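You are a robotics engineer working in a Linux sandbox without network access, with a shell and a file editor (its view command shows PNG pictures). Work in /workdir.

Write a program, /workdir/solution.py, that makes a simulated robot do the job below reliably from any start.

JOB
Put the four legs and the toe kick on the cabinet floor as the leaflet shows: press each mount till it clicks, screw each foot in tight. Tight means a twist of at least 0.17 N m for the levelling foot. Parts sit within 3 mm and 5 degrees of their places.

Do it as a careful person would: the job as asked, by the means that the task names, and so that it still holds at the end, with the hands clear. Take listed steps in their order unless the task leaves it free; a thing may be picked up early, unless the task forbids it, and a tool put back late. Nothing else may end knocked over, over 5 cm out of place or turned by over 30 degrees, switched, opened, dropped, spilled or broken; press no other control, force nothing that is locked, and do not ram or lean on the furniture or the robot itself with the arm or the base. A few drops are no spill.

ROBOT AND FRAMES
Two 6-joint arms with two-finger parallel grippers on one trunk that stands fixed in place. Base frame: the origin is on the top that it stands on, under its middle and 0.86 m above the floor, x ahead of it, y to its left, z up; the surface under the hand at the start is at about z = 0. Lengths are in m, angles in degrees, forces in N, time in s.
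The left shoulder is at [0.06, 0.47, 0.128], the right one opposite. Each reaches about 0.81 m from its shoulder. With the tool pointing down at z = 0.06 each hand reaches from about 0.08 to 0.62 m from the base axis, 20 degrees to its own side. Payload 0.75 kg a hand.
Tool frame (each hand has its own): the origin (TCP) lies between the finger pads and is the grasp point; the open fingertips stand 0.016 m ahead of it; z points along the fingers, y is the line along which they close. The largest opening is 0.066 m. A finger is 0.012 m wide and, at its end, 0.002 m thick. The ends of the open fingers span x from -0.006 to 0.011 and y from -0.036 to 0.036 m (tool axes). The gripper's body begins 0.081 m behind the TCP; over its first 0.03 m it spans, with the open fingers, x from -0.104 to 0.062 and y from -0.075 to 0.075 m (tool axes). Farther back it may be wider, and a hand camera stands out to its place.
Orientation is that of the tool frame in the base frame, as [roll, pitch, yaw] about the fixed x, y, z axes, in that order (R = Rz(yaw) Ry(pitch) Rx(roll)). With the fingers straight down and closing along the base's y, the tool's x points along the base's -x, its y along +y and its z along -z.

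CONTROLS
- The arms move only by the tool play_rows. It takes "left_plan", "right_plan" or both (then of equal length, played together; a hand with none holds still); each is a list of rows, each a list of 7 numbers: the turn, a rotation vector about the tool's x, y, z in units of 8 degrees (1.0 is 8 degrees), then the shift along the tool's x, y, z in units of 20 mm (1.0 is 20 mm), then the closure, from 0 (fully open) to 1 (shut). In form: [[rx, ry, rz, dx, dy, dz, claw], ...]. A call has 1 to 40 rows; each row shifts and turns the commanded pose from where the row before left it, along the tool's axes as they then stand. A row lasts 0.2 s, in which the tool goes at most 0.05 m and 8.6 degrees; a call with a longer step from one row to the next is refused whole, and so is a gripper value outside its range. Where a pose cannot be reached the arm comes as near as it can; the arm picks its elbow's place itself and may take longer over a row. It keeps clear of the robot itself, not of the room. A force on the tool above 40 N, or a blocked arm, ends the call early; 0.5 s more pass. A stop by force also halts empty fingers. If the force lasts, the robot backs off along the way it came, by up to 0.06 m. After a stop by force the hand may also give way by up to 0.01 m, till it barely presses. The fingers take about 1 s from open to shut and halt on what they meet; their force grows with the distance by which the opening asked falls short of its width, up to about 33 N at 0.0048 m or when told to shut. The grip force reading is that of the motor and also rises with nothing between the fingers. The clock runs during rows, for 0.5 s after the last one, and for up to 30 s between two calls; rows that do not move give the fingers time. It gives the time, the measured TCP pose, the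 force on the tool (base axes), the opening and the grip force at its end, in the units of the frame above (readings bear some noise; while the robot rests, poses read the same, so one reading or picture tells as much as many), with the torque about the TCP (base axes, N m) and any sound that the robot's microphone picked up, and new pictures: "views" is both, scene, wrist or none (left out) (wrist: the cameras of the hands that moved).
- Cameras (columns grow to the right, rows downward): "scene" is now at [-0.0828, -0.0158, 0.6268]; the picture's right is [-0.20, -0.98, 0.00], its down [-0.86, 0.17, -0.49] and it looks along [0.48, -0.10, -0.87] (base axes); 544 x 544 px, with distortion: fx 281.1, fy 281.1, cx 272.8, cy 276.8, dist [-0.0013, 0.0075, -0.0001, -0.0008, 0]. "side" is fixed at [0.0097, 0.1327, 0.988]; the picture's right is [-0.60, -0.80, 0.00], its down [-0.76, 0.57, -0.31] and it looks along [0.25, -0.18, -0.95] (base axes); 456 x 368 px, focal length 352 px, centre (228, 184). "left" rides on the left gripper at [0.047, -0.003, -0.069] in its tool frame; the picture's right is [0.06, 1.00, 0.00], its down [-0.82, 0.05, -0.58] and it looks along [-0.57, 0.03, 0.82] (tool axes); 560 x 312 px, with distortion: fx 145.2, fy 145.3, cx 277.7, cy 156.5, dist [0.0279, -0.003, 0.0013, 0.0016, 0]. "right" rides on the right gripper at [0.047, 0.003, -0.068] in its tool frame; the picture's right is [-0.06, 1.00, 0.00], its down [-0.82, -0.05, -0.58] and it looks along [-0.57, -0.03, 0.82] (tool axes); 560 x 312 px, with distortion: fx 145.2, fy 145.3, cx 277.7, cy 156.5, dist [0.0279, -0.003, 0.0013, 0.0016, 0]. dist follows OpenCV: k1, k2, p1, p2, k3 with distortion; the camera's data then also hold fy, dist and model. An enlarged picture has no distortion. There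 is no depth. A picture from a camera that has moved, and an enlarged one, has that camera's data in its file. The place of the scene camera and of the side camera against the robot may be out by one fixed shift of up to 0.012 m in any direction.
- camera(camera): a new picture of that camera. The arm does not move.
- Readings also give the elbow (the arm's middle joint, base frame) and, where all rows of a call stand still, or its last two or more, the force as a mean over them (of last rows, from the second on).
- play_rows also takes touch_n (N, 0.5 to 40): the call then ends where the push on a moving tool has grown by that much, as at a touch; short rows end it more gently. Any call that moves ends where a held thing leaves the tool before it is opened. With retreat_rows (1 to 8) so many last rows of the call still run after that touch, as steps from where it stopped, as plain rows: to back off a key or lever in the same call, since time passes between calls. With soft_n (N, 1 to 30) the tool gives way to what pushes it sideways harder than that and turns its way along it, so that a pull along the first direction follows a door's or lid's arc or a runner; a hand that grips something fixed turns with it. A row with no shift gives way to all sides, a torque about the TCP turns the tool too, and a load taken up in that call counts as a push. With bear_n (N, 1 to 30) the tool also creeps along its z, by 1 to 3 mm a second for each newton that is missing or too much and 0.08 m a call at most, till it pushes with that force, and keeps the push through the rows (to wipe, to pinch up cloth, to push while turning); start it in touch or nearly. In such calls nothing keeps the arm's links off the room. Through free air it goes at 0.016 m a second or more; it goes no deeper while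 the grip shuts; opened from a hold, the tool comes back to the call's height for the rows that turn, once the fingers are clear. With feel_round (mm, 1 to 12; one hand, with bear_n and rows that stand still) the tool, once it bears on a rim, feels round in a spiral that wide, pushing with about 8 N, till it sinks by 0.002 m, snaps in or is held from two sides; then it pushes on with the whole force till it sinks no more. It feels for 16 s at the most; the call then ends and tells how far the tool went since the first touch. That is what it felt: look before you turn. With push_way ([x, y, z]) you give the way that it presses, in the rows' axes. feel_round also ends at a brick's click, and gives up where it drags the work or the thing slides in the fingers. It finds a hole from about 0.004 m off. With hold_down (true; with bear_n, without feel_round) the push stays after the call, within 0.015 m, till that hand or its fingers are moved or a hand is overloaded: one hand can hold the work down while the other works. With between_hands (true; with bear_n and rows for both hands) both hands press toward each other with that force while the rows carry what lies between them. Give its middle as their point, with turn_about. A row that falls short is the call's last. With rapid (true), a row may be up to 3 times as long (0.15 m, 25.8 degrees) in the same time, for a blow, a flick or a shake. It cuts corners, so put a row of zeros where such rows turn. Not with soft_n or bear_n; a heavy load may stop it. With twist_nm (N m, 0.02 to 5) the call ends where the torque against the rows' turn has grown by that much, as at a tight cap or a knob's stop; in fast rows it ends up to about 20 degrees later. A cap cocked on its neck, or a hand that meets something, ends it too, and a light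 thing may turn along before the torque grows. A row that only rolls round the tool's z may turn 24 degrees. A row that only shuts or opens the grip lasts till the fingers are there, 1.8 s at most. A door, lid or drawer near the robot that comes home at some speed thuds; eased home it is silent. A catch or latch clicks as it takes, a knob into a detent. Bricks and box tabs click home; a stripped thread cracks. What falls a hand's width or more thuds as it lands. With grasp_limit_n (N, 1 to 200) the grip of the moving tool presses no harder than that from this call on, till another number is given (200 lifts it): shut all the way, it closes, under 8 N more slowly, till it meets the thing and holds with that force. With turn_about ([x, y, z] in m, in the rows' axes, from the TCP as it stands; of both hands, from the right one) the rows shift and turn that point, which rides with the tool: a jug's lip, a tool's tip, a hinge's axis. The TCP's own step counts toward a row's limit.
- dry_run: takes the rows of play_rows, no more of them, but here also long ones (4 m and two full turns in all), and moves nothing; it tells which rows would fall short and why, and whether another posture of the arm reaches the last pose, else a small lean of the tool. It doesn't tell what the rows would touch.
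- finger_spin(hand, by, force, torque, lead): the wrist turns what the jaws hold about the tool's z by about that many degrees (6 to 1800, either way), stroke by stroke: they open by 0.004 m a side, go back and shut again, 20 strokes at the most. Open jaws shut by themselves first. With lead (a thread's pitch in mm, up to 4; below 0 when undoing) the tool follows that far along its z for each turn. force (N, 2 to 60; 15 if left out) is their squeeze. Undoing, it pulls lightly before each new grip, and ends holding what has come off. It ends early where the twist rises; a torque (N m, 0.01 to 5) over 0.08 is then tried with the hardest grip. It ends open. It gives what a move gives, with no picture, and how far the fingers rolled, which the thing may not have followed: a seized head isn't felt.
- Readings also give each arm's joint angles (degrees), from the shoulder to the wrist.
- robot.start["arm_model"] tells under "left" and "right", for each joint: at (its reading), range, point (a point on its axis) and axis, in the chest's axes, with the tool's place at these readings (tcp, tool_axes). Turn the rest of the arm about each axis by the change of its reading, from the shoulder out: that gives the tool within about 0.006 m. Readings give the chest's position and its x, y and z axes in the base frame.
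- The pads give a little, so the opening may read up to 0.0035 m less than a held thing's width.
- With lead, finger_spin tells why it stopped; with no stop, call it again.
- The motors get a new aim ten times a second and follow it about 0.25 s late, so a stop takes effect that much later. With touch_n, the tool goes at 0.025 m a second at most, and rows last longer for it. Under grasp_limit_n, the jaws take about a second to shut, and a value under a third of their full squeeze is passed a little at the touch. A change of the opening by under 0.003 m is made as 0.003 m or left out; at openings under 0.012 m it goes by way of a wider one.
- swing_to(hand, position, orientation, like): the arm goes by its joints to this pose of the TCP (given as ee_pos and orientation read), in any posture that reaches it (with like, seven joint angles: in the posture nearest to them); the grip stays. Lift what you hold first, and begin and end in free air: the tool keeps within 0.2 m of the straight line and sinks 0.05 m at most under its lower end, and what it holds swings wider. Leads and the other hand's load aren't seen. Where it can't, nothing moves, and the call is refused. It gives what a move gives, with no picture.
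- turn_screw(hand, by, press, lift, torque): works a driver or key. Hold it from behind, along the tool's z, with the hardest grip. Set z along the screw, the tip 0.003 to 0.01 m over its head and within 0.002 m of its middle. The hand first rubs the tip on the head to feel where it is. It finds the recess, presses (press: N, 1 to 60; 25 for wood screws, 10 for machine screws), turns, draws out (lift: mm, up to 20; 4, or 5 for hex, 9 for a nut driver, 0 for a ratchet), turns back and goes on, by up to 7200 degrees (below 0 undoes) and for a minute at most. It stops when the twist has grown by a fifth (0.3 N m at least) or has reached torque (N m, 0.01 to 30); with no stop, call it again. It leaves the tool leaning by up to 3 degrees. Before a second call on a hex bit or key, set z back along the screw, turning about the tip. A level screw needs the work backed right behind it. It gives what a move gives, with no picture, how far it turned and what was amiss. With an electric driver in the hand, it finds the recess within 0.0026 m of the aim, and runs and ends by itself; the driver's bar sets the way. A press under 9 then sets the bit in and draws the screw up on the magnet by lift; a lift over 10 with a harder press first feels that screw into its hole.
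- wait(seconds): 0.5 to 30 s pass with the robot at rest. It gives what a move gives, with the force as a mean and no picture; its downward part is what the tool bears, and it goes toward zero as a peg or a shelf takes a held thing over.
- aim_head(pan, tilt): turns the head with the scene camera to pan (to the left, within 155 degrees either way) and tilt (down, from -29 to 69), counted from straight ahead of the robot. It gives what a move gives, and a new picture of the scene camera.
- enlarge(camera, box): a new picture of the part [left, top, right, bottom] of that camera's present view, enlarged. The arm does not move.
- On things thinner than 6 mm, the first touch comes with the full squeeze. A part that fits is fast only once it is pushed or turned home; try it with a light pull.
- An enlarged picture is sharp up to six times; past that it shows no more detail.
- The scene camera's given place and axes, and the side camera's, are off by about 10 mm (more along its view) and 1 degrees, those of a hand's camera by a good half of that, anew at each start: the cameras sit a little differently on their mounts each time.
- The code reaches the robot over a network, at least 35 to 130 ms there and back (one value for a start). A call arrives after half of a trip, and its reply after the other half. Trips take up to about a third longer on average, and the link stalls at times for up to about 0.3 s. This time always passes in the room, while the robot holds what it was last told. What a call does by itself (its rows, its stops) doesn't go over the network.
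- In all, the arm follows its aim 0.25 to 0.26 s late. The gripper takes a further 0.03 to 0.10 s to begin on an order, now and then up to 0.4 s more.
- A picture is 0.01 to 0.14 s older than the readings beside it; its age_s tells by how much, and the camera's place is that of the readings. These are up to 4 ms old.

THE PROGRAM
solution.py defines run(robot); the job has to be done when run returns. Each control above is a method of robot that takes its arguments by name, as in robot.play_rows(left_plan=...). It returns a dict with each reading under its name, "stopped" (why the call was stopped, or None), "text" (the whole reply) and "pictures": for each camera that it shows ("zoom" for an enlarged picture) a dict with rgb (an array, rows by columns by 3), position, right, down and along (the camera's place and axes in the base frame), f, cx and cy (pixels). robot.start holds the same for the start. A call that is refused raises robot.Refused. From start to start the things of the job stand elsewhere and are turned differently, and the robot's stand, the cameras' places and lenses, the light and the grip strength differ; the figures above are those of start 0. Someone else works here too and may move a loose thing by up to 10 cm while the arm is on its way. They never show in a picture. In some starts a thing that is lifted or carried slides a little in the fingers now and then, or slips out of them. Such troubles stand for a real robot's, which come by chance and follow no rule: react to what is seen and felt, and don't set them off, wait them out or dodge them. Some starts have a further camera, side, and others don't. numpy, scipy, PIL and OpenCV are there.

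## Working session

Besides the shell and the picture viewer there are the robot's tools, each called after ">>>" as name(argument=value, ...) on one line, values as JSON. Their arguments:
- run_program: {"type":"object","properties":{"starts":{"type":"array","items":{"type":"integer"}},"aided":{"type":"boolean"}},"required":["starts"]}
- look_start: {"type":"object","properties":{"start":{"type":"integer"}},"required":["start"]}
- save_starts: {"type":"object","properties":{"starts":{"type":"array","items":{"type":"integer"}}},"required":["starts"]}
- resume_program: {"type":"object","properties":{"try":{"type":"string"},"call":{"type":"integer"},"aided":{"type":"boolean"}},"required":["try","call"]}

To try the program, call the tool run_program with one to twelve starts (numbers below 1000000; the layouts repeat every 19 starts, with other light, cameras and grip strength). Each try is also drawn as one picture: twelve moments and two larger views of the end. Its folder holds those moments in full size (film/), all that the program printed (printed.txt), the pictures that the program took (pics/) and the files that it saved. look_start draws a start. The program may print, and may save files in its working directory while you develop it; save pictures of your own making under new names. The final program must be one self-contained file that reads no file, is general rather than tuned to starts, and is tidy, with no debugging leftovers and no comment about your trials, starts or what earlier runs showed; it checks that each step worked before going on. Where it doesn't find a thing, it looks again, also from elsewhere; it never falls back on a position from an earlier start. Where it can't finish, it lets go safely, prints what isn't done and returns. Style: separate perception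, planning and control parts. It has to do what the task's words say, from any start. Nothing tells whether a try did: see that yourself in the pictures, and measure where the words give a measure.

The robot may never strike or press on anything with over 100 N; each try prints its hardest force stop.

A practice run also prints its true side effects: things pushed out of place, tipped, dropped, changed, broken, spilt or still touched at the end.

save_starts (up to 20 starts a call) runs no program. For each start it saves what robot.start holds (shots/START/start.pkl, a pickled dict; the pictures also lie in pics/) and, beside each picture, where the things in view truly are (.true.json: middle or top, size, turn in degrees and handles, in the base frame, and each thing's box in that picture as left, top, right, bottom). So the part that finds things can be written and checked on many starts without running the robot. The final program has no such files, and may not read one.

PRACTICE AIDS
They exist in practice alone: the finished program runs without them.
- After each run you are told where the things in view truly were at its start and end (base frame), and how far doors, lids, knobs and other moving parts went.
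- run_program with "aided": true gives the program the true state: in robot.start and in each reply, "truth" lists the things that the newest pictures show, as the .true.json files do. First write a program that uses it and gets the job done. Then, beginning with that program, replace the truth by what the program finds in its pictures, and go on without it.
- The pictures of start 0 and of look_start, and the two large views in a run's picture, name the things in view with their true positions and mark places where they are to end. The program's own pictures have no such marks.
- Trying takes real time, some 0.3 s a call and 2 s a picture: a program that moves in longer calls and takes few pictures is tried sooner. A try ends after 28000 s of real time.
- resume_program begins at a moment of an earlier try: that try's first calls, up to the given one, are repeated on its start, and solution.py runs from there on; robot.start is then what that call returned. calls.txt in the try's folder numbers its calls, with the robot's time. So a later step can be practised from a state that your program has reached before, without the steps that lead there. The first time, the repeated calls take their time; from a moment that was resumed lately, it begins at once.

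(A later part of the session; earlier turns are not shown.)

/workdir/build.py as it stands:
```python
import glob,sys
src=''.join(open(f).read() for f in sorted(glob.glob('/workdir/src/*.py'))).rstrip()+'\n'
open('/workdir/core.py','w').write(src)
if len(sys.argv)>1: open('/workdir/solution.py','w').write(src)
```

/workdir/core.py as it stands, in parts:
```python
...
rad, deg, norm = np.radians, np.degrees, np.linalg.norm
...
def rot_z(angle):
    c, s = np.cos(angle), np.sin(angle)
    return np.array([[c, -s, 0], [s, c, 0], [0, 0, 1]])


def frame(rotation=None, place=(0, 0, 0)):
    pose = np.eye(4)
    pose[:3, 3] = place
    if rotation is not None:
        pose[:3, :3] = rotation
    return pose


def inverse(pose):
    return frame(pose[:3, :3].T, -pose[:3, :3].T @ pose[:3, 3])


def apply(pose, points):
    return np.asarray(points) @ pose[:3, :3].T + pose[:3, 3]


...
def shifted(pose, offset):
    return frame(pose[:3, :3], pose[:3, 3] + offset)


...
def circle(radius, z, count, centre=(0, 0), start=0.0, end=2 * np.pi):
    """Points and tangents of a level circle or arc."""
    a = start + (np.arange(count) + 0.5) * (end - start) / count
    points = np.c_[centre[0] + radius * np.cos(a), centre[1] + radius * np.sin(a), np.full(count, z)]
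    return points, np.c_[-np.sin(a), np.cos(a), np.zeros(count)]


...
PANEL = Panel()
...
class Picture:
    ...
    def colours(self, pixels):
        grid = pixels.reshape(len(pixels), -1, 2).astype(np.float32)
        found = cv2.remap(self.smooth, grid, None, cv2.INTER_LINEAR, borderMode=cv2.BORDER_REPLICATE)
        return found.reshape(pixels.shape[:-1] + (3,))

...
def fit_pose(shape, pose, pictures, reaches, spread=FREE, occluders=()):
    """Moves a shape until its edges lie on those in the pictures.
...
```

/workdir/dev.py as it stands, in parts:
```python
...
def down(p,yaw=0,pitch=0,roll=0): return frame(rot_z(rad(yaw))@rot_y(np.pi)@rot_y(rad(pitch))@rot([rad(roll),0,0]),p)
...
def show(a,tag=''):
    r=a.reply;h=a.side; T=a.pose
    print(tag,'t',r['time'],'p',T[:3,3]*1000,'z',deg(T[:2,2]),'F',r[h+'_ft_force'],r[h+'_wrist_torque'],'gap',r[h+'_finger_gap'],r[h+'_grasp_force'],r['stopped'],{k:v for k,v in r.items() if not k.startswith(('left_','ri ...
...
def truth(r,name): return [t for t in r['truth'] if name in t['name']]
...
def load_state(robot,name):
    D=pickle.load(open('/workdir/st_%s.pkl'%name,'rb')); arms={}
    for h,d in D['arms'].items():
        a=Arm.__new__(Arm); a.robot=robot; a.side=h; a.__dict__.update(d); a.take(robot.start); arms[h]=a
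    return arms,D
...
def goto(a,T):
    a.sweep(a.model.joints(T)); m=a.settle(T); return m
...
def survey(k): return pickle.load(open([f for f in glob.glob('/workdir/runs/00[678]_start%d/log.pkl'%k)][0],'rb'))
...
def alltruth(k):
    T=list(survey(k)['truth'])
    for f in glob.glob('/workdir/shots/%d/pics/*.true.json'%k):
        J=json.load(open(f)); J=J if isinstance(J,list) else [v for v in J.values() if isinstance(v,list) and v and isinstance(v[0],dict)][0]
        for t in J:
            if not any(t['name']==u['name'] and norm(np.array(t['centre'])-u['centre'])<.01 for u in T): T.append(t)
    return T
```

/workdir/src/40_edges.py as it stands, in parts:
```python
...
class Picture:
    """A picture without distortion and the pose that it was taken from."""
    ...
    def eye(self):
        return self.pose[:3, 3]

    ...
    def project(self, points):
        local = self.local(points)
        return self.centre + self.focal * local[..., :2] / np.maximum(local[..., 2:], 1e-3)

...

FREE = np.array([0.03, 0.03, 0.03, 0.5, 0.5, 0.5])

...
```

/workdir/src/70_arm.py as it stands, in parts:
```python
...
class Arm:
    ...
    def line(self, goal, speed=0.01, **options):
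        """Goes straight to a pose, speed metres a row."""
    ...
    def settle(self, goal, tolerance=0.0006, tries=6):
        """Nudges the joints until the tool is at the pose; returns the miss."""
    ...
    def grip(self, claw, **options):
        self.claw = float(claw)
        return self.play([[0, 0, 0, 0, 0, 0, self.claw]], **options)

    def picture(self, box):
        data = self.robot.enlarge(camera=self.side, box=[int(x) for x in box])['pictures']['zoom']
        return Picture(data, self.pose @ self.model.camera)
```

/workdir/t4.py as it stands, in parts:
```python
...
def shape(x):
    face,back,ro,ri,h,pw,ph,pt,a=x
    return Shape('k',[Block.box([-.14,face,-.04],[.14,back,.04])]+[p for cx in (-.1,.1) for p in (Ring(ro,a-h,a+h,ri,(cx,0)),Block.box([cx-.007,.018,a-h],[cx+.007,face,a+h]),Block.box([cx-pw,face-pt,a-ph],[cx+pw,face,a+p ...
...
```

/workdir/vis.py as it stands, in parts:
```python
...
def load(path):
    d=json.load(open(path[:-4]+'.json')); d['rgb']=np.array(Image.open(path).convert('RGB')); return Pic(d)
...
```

```bash
cd /workdir
python - <<'E'
s=open('src/40_edges.py').read()
s=s.replace('''FREE = np.array(''','''def stitch(wide, tiles, focal):
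    """Joins enlarged pictures into one, each brought to the brightness of the wide picture."""
    corners = np.array([(np.array([u, v]) - tile.centre) * focal / tile.focal
                        for tile in tiles for u, v in ((0, 0), tile.size - 1)])
    centre, size = -corners.min(0), np.ptp(corners, axis=0).astype(int)

    def resampled(picture, values, border):
        scale = focal / picture.focal
        warp = np.c_[scale * np.eye(2), centre - scale * picture.centre]
        return cv2.warpAffine(values, warp, tuple(int(n) for n in size), borderMode=border)

    coarse = resampled(wide, wide.rgb.astype(np.float32), cv2.BORDER_REPLICATE)
    total, weights = coarse * 1e-4, np.full(coarse.shape[:2], 1e-4, np.float32)
    for tile in tiles:
        fine = resampled(tile, tile.rgb.astype(np.float32), cv2.BORDER_REPLICATE)
        ramps = [np.minimum(np.arange(n), np.arange(n)[::-1]).clip(0, 20) / 20 for n in tile.size[::-1]]
        weight = resampled(tile, np.outer(*ramps).astype(np.float32), cv2.BORDER_CONSTANT)
        fair = (weight > 0.5) & (fine.max(2) < 240) & (coarse.min(2) > 25) & (fine.min(2) > 25)
        gain = np.median(coarse[fair] / fine[fair], 0) if fair.sum() > 100 else 1
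        total += fine * gain * weight[..., None]
        weights += weight
    rgb = (total / weights[..., None]).clip(0, 255).astype(np.uint8)
    return Picture({'rgb': rgb, 'f': focal, 'cx': centre[0] + 0.5, 'cy': centre[1] + 0.5}, wide.pose)


FREE = np.array(''')
open('src/40_edges.py','w').write(s)
E
python build.py; cat > t6.py <<'E'
from dev import *
import sys,time
M={}
for k in range(19):
    S=survey(k); w=Picture(S['wide']); t=time.time(); p=stitch(w,[Picture(t) for t in S['tiles']],900); p.smooth=None; M[k]=p; print(k,round(w.focal),p.size,p.eye,round(time.time()-t,1),end='; ')
pickle.dump(M,open('mos.pkl','wb'))
def crop(p):
    px=p.project(np.array([[x,y,z] for x in(.08,.6) for y in(-.45,.45) for z in(0,.1)])); a=np.clip(px.min(0),0,None).astype(int); b=px.max(0).astype(int); return p.rgb[a[1]:b[1],a[0]:b[0]]
tile([crop(M[k]) for k in (9,10)],1)
E
python t6.py
```

```text
0 281 [1678  851] [-0.08 -0.    0.63] 2.1; 1 223 [2110 1074] [-0.08  0.    0.63] 3.2; 2 262 [1796  911] [-0.08 -0.    0.63] 2.1; 3 231 [2039 1037] [-0.08  0.    0.63] 3.0; 4 240 [1962  997] [-0.08 -0.    0.63] 3.0; 5 215 [2186 1114] [-0.08  0.    0.63] 3.0; 6 280 [1684  854] [-0.08 -0.    0.63] 1.9; 7 222 [2115 1077] [-0.08 -0.    0.63] 2.9; 8 236 [1993 1013] [-0.08  0.    0.63] 2.3; 9 272 [1734  879] [-0.08  0.    0.63] 1.8; 10 252 [1871  950] [-0.08 -0.    0.63] 2.1; 11 268 [1759  892] [-0.08 -0.    0.63] 1.9; 12 234 [2009 1022] [-0.08 -0.    0.63] 2.6; 13 215 [2179 1111] [-0.08  0.    0.63] 3.5; 14 214 [2189 1116] [-0.08 -0.    0.63] 3.1; 15 230 [2041 1038] [-0.08  0.    0.63] 2.7; 16 206 [2280 1163] [-0.08  0.    0.63] 4.0; 17 210 [2234 1140] [-0.08 -0.    0.63] 3.8; 18 222 [2112 1076] [-0.08  0.    0.63] 3.1; 
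```

View /workdir/view/a.png

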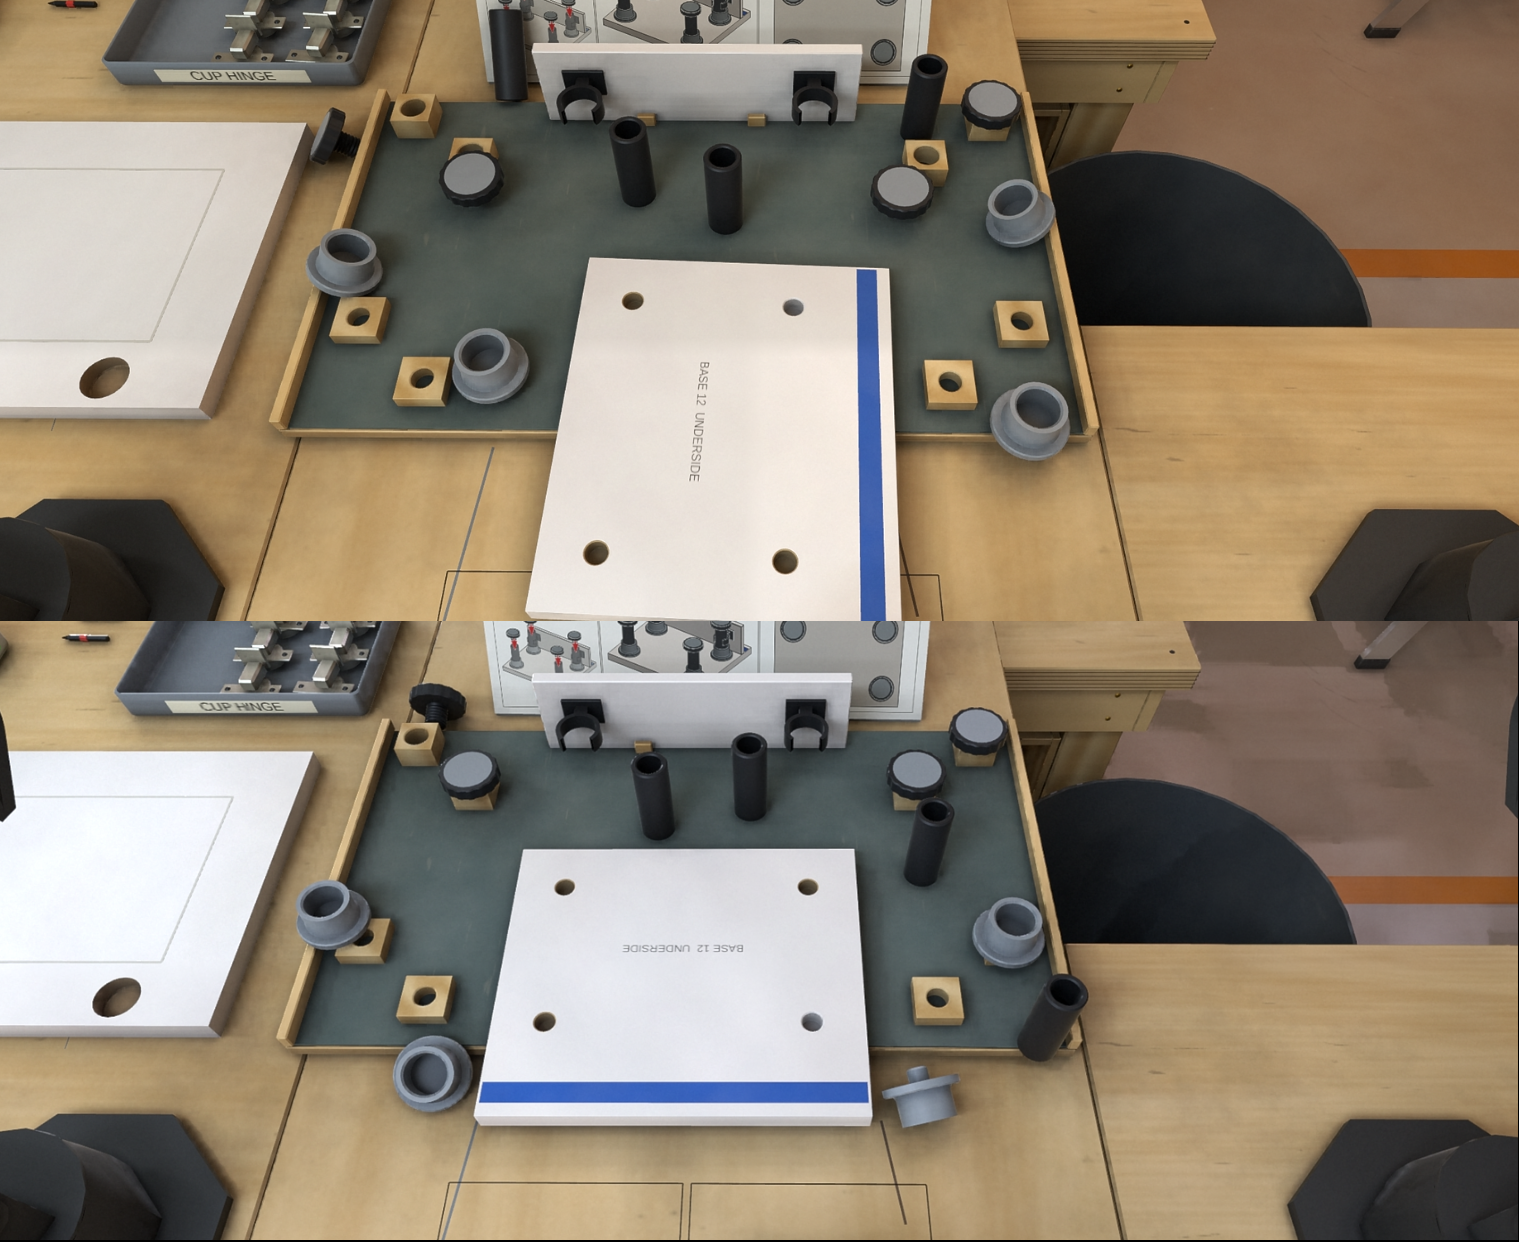

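```bash
cd /workdir; cat > solution.py <<'E'
import sys; sys.path.insert(0,'/workdir')
from dev import *
def run(robot):
    A,D=load_state(robot,'m2'); a=A['right']; sys.stdout=open('log.txt','w',buffering=1); show(a)
    G=down([.211,-.04,.0595],50); a.grip(0); goto(a,shifted(G,[0,0,.04])); a.line(G); a.settle(G); a.grip(1); show(a)
    for i in range(4):
        a.line(shifted(G,[-.02*(i+1),-.005*(i+1),0]),.004); show(a); print(truth(robot.camera(camera='right'),'panel'))
    a.grip(0); a.line(shifted(a.pose,[0,0,.08]))
    for c in (.25,.5,.75,1,.75,.5,.25): a.grip(c); print(c,a.gap)
E
```

```text
(no output)
```

>>> resume_program(try="011_start11", call=115, aided=true)

```text
start 11: the program ran to its end; ended at 175 s after 30 calls; force stops 0; side effects: none; picture: runs/026_start11/film.png
truly, at the start (base frame, m): cabinet floor panel middle [0.291, 0.06, 0.023], turned -90.0 degrees; leg tube middle [0.297, 0.234, 0.054], turned -9.0 degrees; leg tube middle [0.364, -0.138, 0.054], turned -1.0 degrees; leg tube middle [0.342, 0.32, 0.054], turned -77.0 degrees; leg tube middle [0.402, -0.204, 0.054], turned -52.0 degrees; toe kick middle [0.462, 0.06, 0.054], turned -90.0 degrees; leg mount middle [0.171, 0.257, 0.034], turned -13.0 degrees; levelling foot middle [0.419, 0.257, 0.032], turned -90.0 degrees; leg mount middle [0.203, -0.137, 0.035], turned -90.0 degrees; levelling foot middle [0.419, -0.137, 0.032], turned -90.0 degrees; leg mount middle [0.257, 0.318, 0.035], turned -90.0 degrees; levelling foot middle [0.473, 0.318, 0.032], turned -90.0 degrees; leg mount middle [0.191, -0.257, 0.024], turned -153.0 degrees; levelling foot middle [0.473, -0.198, 0.032], turned -90.0 degrees; plinth legs kit board middle [0.335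, 0.06, 0.018], turned -90.0 degrees; plinth legs leaflet middle [0.621, 0.054, 0.133], turned -90.0 degrees
truly, at the end (base frame, m): cabinet floor panel middle [0.22, 0.032, 0.023], turned -95.0 degrees; leg tube middle [0.297, 0.234, 0.054], turned -9.0 degrees; leg tube middle [0.364, -0.138, 0.054], turned -1.0 degrees; leg tube middle [0.342, 0.32, 0.054], turned -77.0 degrees; leg tube middle [0.402, -0.204, 0.054], turned -52.0 degrees; toe kick middle [0.462, 0.06, 0.054], turned -90.0 degrees; leg mount middle [0.171, 0.257, 0.033], turned -13.0 degrees; levelling foot middle [0.419, 0.257, 0.032], turned -90.0 degrees; leg mount middle [0.131, -0.061, 0.04], turned -104.0 degrees; levelling foot middle [0.419, -0.137, 0.031], turned -90.0 degrees; leg mount middle [0.257, 0.318, 0.034], turned -90.0 degrees; levelling foot middle [0.473, 0.318, 0.032], turned -90.0 degrees; leg mount middle [0.191, -0.258, 0.024], turned -152.0 degrees; levelling foot middle [0.473, -0.198, 0.031], turned -90.0 degrees; plinth legs kit board middle [0.335, 0.06, 0.018], turned -90.0 degrees; bored cabinet door middle [0.325, 0.65, 0.01], turned -90.0 degrees
```

```bash
cd /workdir; cut -c1-170 runs/026_start11/log.txt
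```

```text
 t 140.6 p [211.32 -40.14 111.65] z [ 0.1  -0.19] F [-0.2, 1.3, -4.1] [0.13, 0.0, -0.09] gap 0.0655 0.0 None {'3.13 times; it has an f, cx and cy of its own': ''}
 t 155.1 p [209.86 -41.01  58.13] z [ 0.17 -0.42] F [1.3, 3.7, -0.3] [-0.02, -0.02, -0.02] gap 0.038 32.9 None 
 t 157.0 p [198.46 -45.72  57.92] z [0.25 0.04] F [7.3, 12.8, -0.9] [-0.34, -0.14, -0.01] gap 0.038 32.7 None 
[{'name': 'cabinet floor panel', 'centre': [0.281, 0.054, 0.023], 'size': [0.28, 0.24, 0.018], 'yaw': -91.0, 'tilt': 0, 'foot_top_z': [0.014, 0.032]}]
 t 159.3 p [171.81 -51.01  57.91] z [ 0.18 -0.  ] F [6.9, 11.5, -1.9] [-0.2, -0.17, -0.08] gap 0.038 33.4 None 
[{'name': 'cabinet floor panel', 'centre': [0.258, 0.045, 0.023], 'size': [0.28, 0.24, 0.018], 'yaw': -93.0, 'tilt': 0, 'foot_top_z': [0.014, 0.032]}]
 t 161.5 p [147.97 -55.1   58.09] z [-0.26 -0.39] F [5.7, 11.8, -2.9] [0.0, -0.21, -0.09] gap 0.038 32.4 None 
[{'name': 'cabinet floor panel', 'centre': [0.236, 0.039, 0.023], 'size': [0.28, 0.24, 0.018], 'yaw': -94.0, 'tilt': 0, 'foot_top_z': [0.014, 0.032]}]
 t 163.4 p [130.41 -61.39  58.49] z [-0.1  -0.48] F [4.8, 11.8, -4.5] [-0.1, 0.17, -0.03] gap 0.038 33.1 None 
[{'name': 'cabinet floor panel', 'centre': [0.22, 0.032, 0.023], 'size': [0.28, 0.24, 0.018], 'yaw': -95.0, 'tilt': 0, 'foot_top_z': [0.014, 0.032]}]
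0.25 0.05
0.5 0.033
0.75 0.017
1 0.0
0.75 0.016
0.5 0.033
0.25 0.049
```

```bash
cd /workdir; export OMP_NUM_THREADS=1
cat >> dev.py <<'E'
def mosaics():
    M=pickle.load(open('/workdir/mos.pkl','rb'))
    for k in M:
        p=M[k]; yield k,Picture(dict(rgb=p.rgb,f=p.focal,cx=p.centre[0]+.5,cy=p.centre[1]+.5),p.pose)
E
cat > t7.py <<'E'
from dev import *
for k,p in mosaics():
    T=alltruth(k); t=[t for t in T if 'panel' in t['name']][0]; Tp=frame(rot_z(rad(t['yaw'])),np.r_[t['centre'][:2],.032])
    F,sh,n=fit_pose(PANEL,Tp,[p],(.03,.02,.012,.006,.003,.0015,.001),np.r_[[.03]*3,[.04]*3]); p.pose=Tp@inverse(F)@p.pose
    col=lambda P:p.colours(p.project(np.array(P))[None])[0]
    w=np.median(col(apply(Tp,np.c_[np.random.uniform(-.08,.08,(50,2)),np.zeros(50)])),0)
    def st(c):
        c=np.log((c+4)/(w+4)); l=c.mean(1); return '%5.2f %5.2f|%5.2f %5.2f'%(*np.percentile(l,[10,90]),np.median(c[:,0]-c[:,1]),np.median(c[:,2]-c[:,1]))
    g=lambda n:[np.array(t['centre']) for t in T if n in t['name'] and t['tilt']<9]
    b=[t for t in T if 'board' in t['name']][0]['centre']; r=lambda s,n=40:np.random.uniform(-1,1,(n,3))*s
    mat=col(np.concatenate([r([.02,.02,0])+[b[0]+x,b[1]+y,.014] for x,y in((.04,.25),(.04,-.25),(-.02,.22),(-.02,-.22))])); mat=mat[abs(mat.mean(1)-np.median(mat.mean(1)))<15]
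    o=[st(mat),st(col(np.concatenate([c+r([.006,.006,.025]) for c in g('tube')])))]
    o+=[st(col(np.concatenate([c+circle(.021,0,30)[0] for c in g('mount')]))) if g('mount') else ' '*23,st(col(np.concatenate([c+r([.01,.01,0])+[0,0,.016] for c in g('foot')]))),st(col(r([.01,.1,0])+[.05,-.15,0]))]
    print('%2d %.2f %3d'%(k,sh,w.mean()),' ; '.join(o),st(col(apply(Tp,r([.1,.003,0])+[0,.102,0])))[12:],(F[:3,3]-Tp[:3,3])*1000//1)
E
python t7.py
```

```text
 0 0.97 187 -1.26 -0.95|-0.12 -0.02 ; -1.99 -1.69|-0.03  0.06 ; -1.24 -0.56|-0.10  0.09 ; -0.51 -0.44|-0.04  0.04 ; -0.65 -0.29| 0.13 -0.30 -0.50  0.62 [-3. -5.  4.]
 1 0.74 252 -1.21 -0.98|-0.09 -0.05 ; -2.04 -1.76|-0.05  0.07 ; -1.35 -0.59|-0.07  0.09 ; -0.52 -0.41|-0.01  0.02 ; -0.64 -0.35| 0.15 -0.30 -0.42  0.59 [ -5. -12.   0.]
 2 0.97 215 -1.36 -1.11|-0.10 -0.04 ; -2.13 -1.75|-0.07  0.08 ; -1.29 -0.72|-0.12  0.10 ; -0.53 -0.42|-0.03  0.03 ; -0.63 -0.35| 0.14 -0.31 -0.42  0.59 [3. 4. 6.]
 3 0.97 207 -1.27 -1.03|-0.11 -0.05 ; -2.30 -1.63|-0.05  0.05 ; -1.27 -0.56|-0.08  0.07 ; -0.57 -0.43|-0.04  0.03 ; -0.78 -0.31| 0.15 -0.32 -0.52  0.61 [-10.  -6.  -9.]
 4 0.97 250 -2.08 -1.52|-0.06  0.03 ; -2.07 -1.61|-0.06  0.05 ; -1.22 -0.59|-0.10  0.09 ; -0.45 -0.44|-0.03  0.04 ; -0.59 -0.35| 0.14 -0.30 -0.48  0.60 [ 2. -6.  9.]
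 5 0.97 249 -1.27 -1.05|-0.09 -0.01 ; -2.36 -1.72|-0.02  0.06 ; -1.25 -0.49|-0.05  0.07 ; -0.54 -0.44|-0.02  0.03 ; -0.72 -0.37| 0.17 -0.30 -0.49  0.61 [-5.  7. -2.]
 6 0.97 195 -1.33 -0.97|-0.12 -0.03 ; -2.12 -1.69|-0.03  0.06 ; -1.51 -0.51|-0.07  0.06 ; -0.53 -0.49|-0.04  0.04 ; -0.63 -0.38| 0.15 -0.32 -0.52  0.62 [-9. 19. 14.]
 7 0.94 218 -1.41 -1.10|-0.12 -0.04 ; -2.33 -1.68|-0.04  0.05 ; -1.35 -0.65|-0.08  0.08 ; -0.54 -0.38|-0.05  0.05 ; -0.54 -0.38| 0.15 -0.32 -0.48  0.59 [-5. -1. 12.]
 8 0.96 255 -1.17 -0.95|-0.09 -0.08 ; -2.06 -1.63|-0.03  0.01 ; -1.21 -0.48|-0.07  0.03 ; -0.47 -0.37|-0.01 -0.02 ; -0.64 -0.30| 0.17 -0.35 -0.43  0.54 [ 0. -7. 16.]
 9 0.98 226 -1.11 -0.93|-0.10 -0.05 ; -2.12 -1.80|-0.05  0.04 ; -1.26 -0.59|-0.08  0.07 ; -0.56 -0.47|-0.02  0.02 ; -0.91 -0.40| 0.17 -0.35 -0.45  0.59 [-8. -5. 16.]
10 0.97 230 -1.06 -0.87|-0.13 -0.02 ; -1.90 -1.63|-0.03  0.06 ; -1.32 -0.59|-0.07  0.07 ; -0.49 -0.45|-0.05  0.04 ; -0.67 -0.40| 0.16 -0.31 -0.51  0.60 [3. 0. 0.]
11 0.97 207 -1.21 -0.93|-0.13 -0.04 ; -2.14 -1.72|-0.11  0.07 ; -1.37 -0.57|-0.08  0.06 ; -0.50 -0.39|-0.06  0.04 ; -0.61 -0.35| 0.14 -0.32 -0.46  0.58 [ -5.  21. -10.]
12 0.98 192 -1.06 -0.95|-0.11 -0.03 ; -2.11 -1.69|-0.06  0.05 ; -1.18 -0.65|-0.10  0.07 ; -0.52 -0.46|-0.04  0.03 ; -0.57 -0.35| 0.14 -0.33 -0.50  0.62 [ 7. 10. -4.]
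13 0.97 217 -1.17 -0.92|-0.13 -0.02 ; -2.18 -1.74|-0.07  0.08 ; -1.24 -0.62|-0.10  0.09 ; -0.56 -0.42|-0.03  0.02 ; -0.58 -0.33| 0.14 -0.31 -0.46  0.60 [ 3. -2. 17.]
14 0.97 199 -1.33 -1.04|-0.12 -0.03 ; -2.25 -1.78|-0.06  0.05 ; -1.25 -0.59|-0.09  0.07 ; -0.57 -0.45|-0.04  0.03 ; -0.69 -0.37| 0.14 -0.32 -0.47  0.60 [-21.  -3.   0.]
15 0.98 226 -1.06 -0.94|-0.13 -0.04 ; -2.12 -1.80|-0.09  0.08 ; -1.27 -0.55|-0.10  0.08 ; -0.52 -0.48|-0.04  0.03 ; -0.67 -0.35| 0.13 -0.31 -0.52  0.61 [-17.  -1.   1.]
16 0.97 228 -1.06 -0.90|-0.12 -0.03 ; -2.24 -1.63|-0.04  0.05 ; -1.25 -0.65|-0.09  0.07 ; -0.60 -0.43|-0.03  0.03 ; -0.71 -0.45| 0.16 -0.34 -0.50  0.62 [-7.  8. 12.]
17 0.96 233 -1.12 -0.91|-0.14 -0.02 ; -2.03 -1.73|-0.07  0.07 ; -1.29 -0.55|-0.09  0.07 ; -0.50 -0.45|-0.06  0.04 ; -0.74 -0.31| 0.13 -0.31 -0.50  0.61 [-2. 16. -7.]
18 0.97 224 -1.47 -1.17|-0.09 -0.05 ; -2.20 -1.62|-0.07  0.06 ; -1.35 -0.56|-0.09  0.07 ; -0.47 -0.34|-0.04  0.03 ; -0.64 -0.39| 0.15 -0.33 -0.44  0.57 [ 15.   6. -13.]
```

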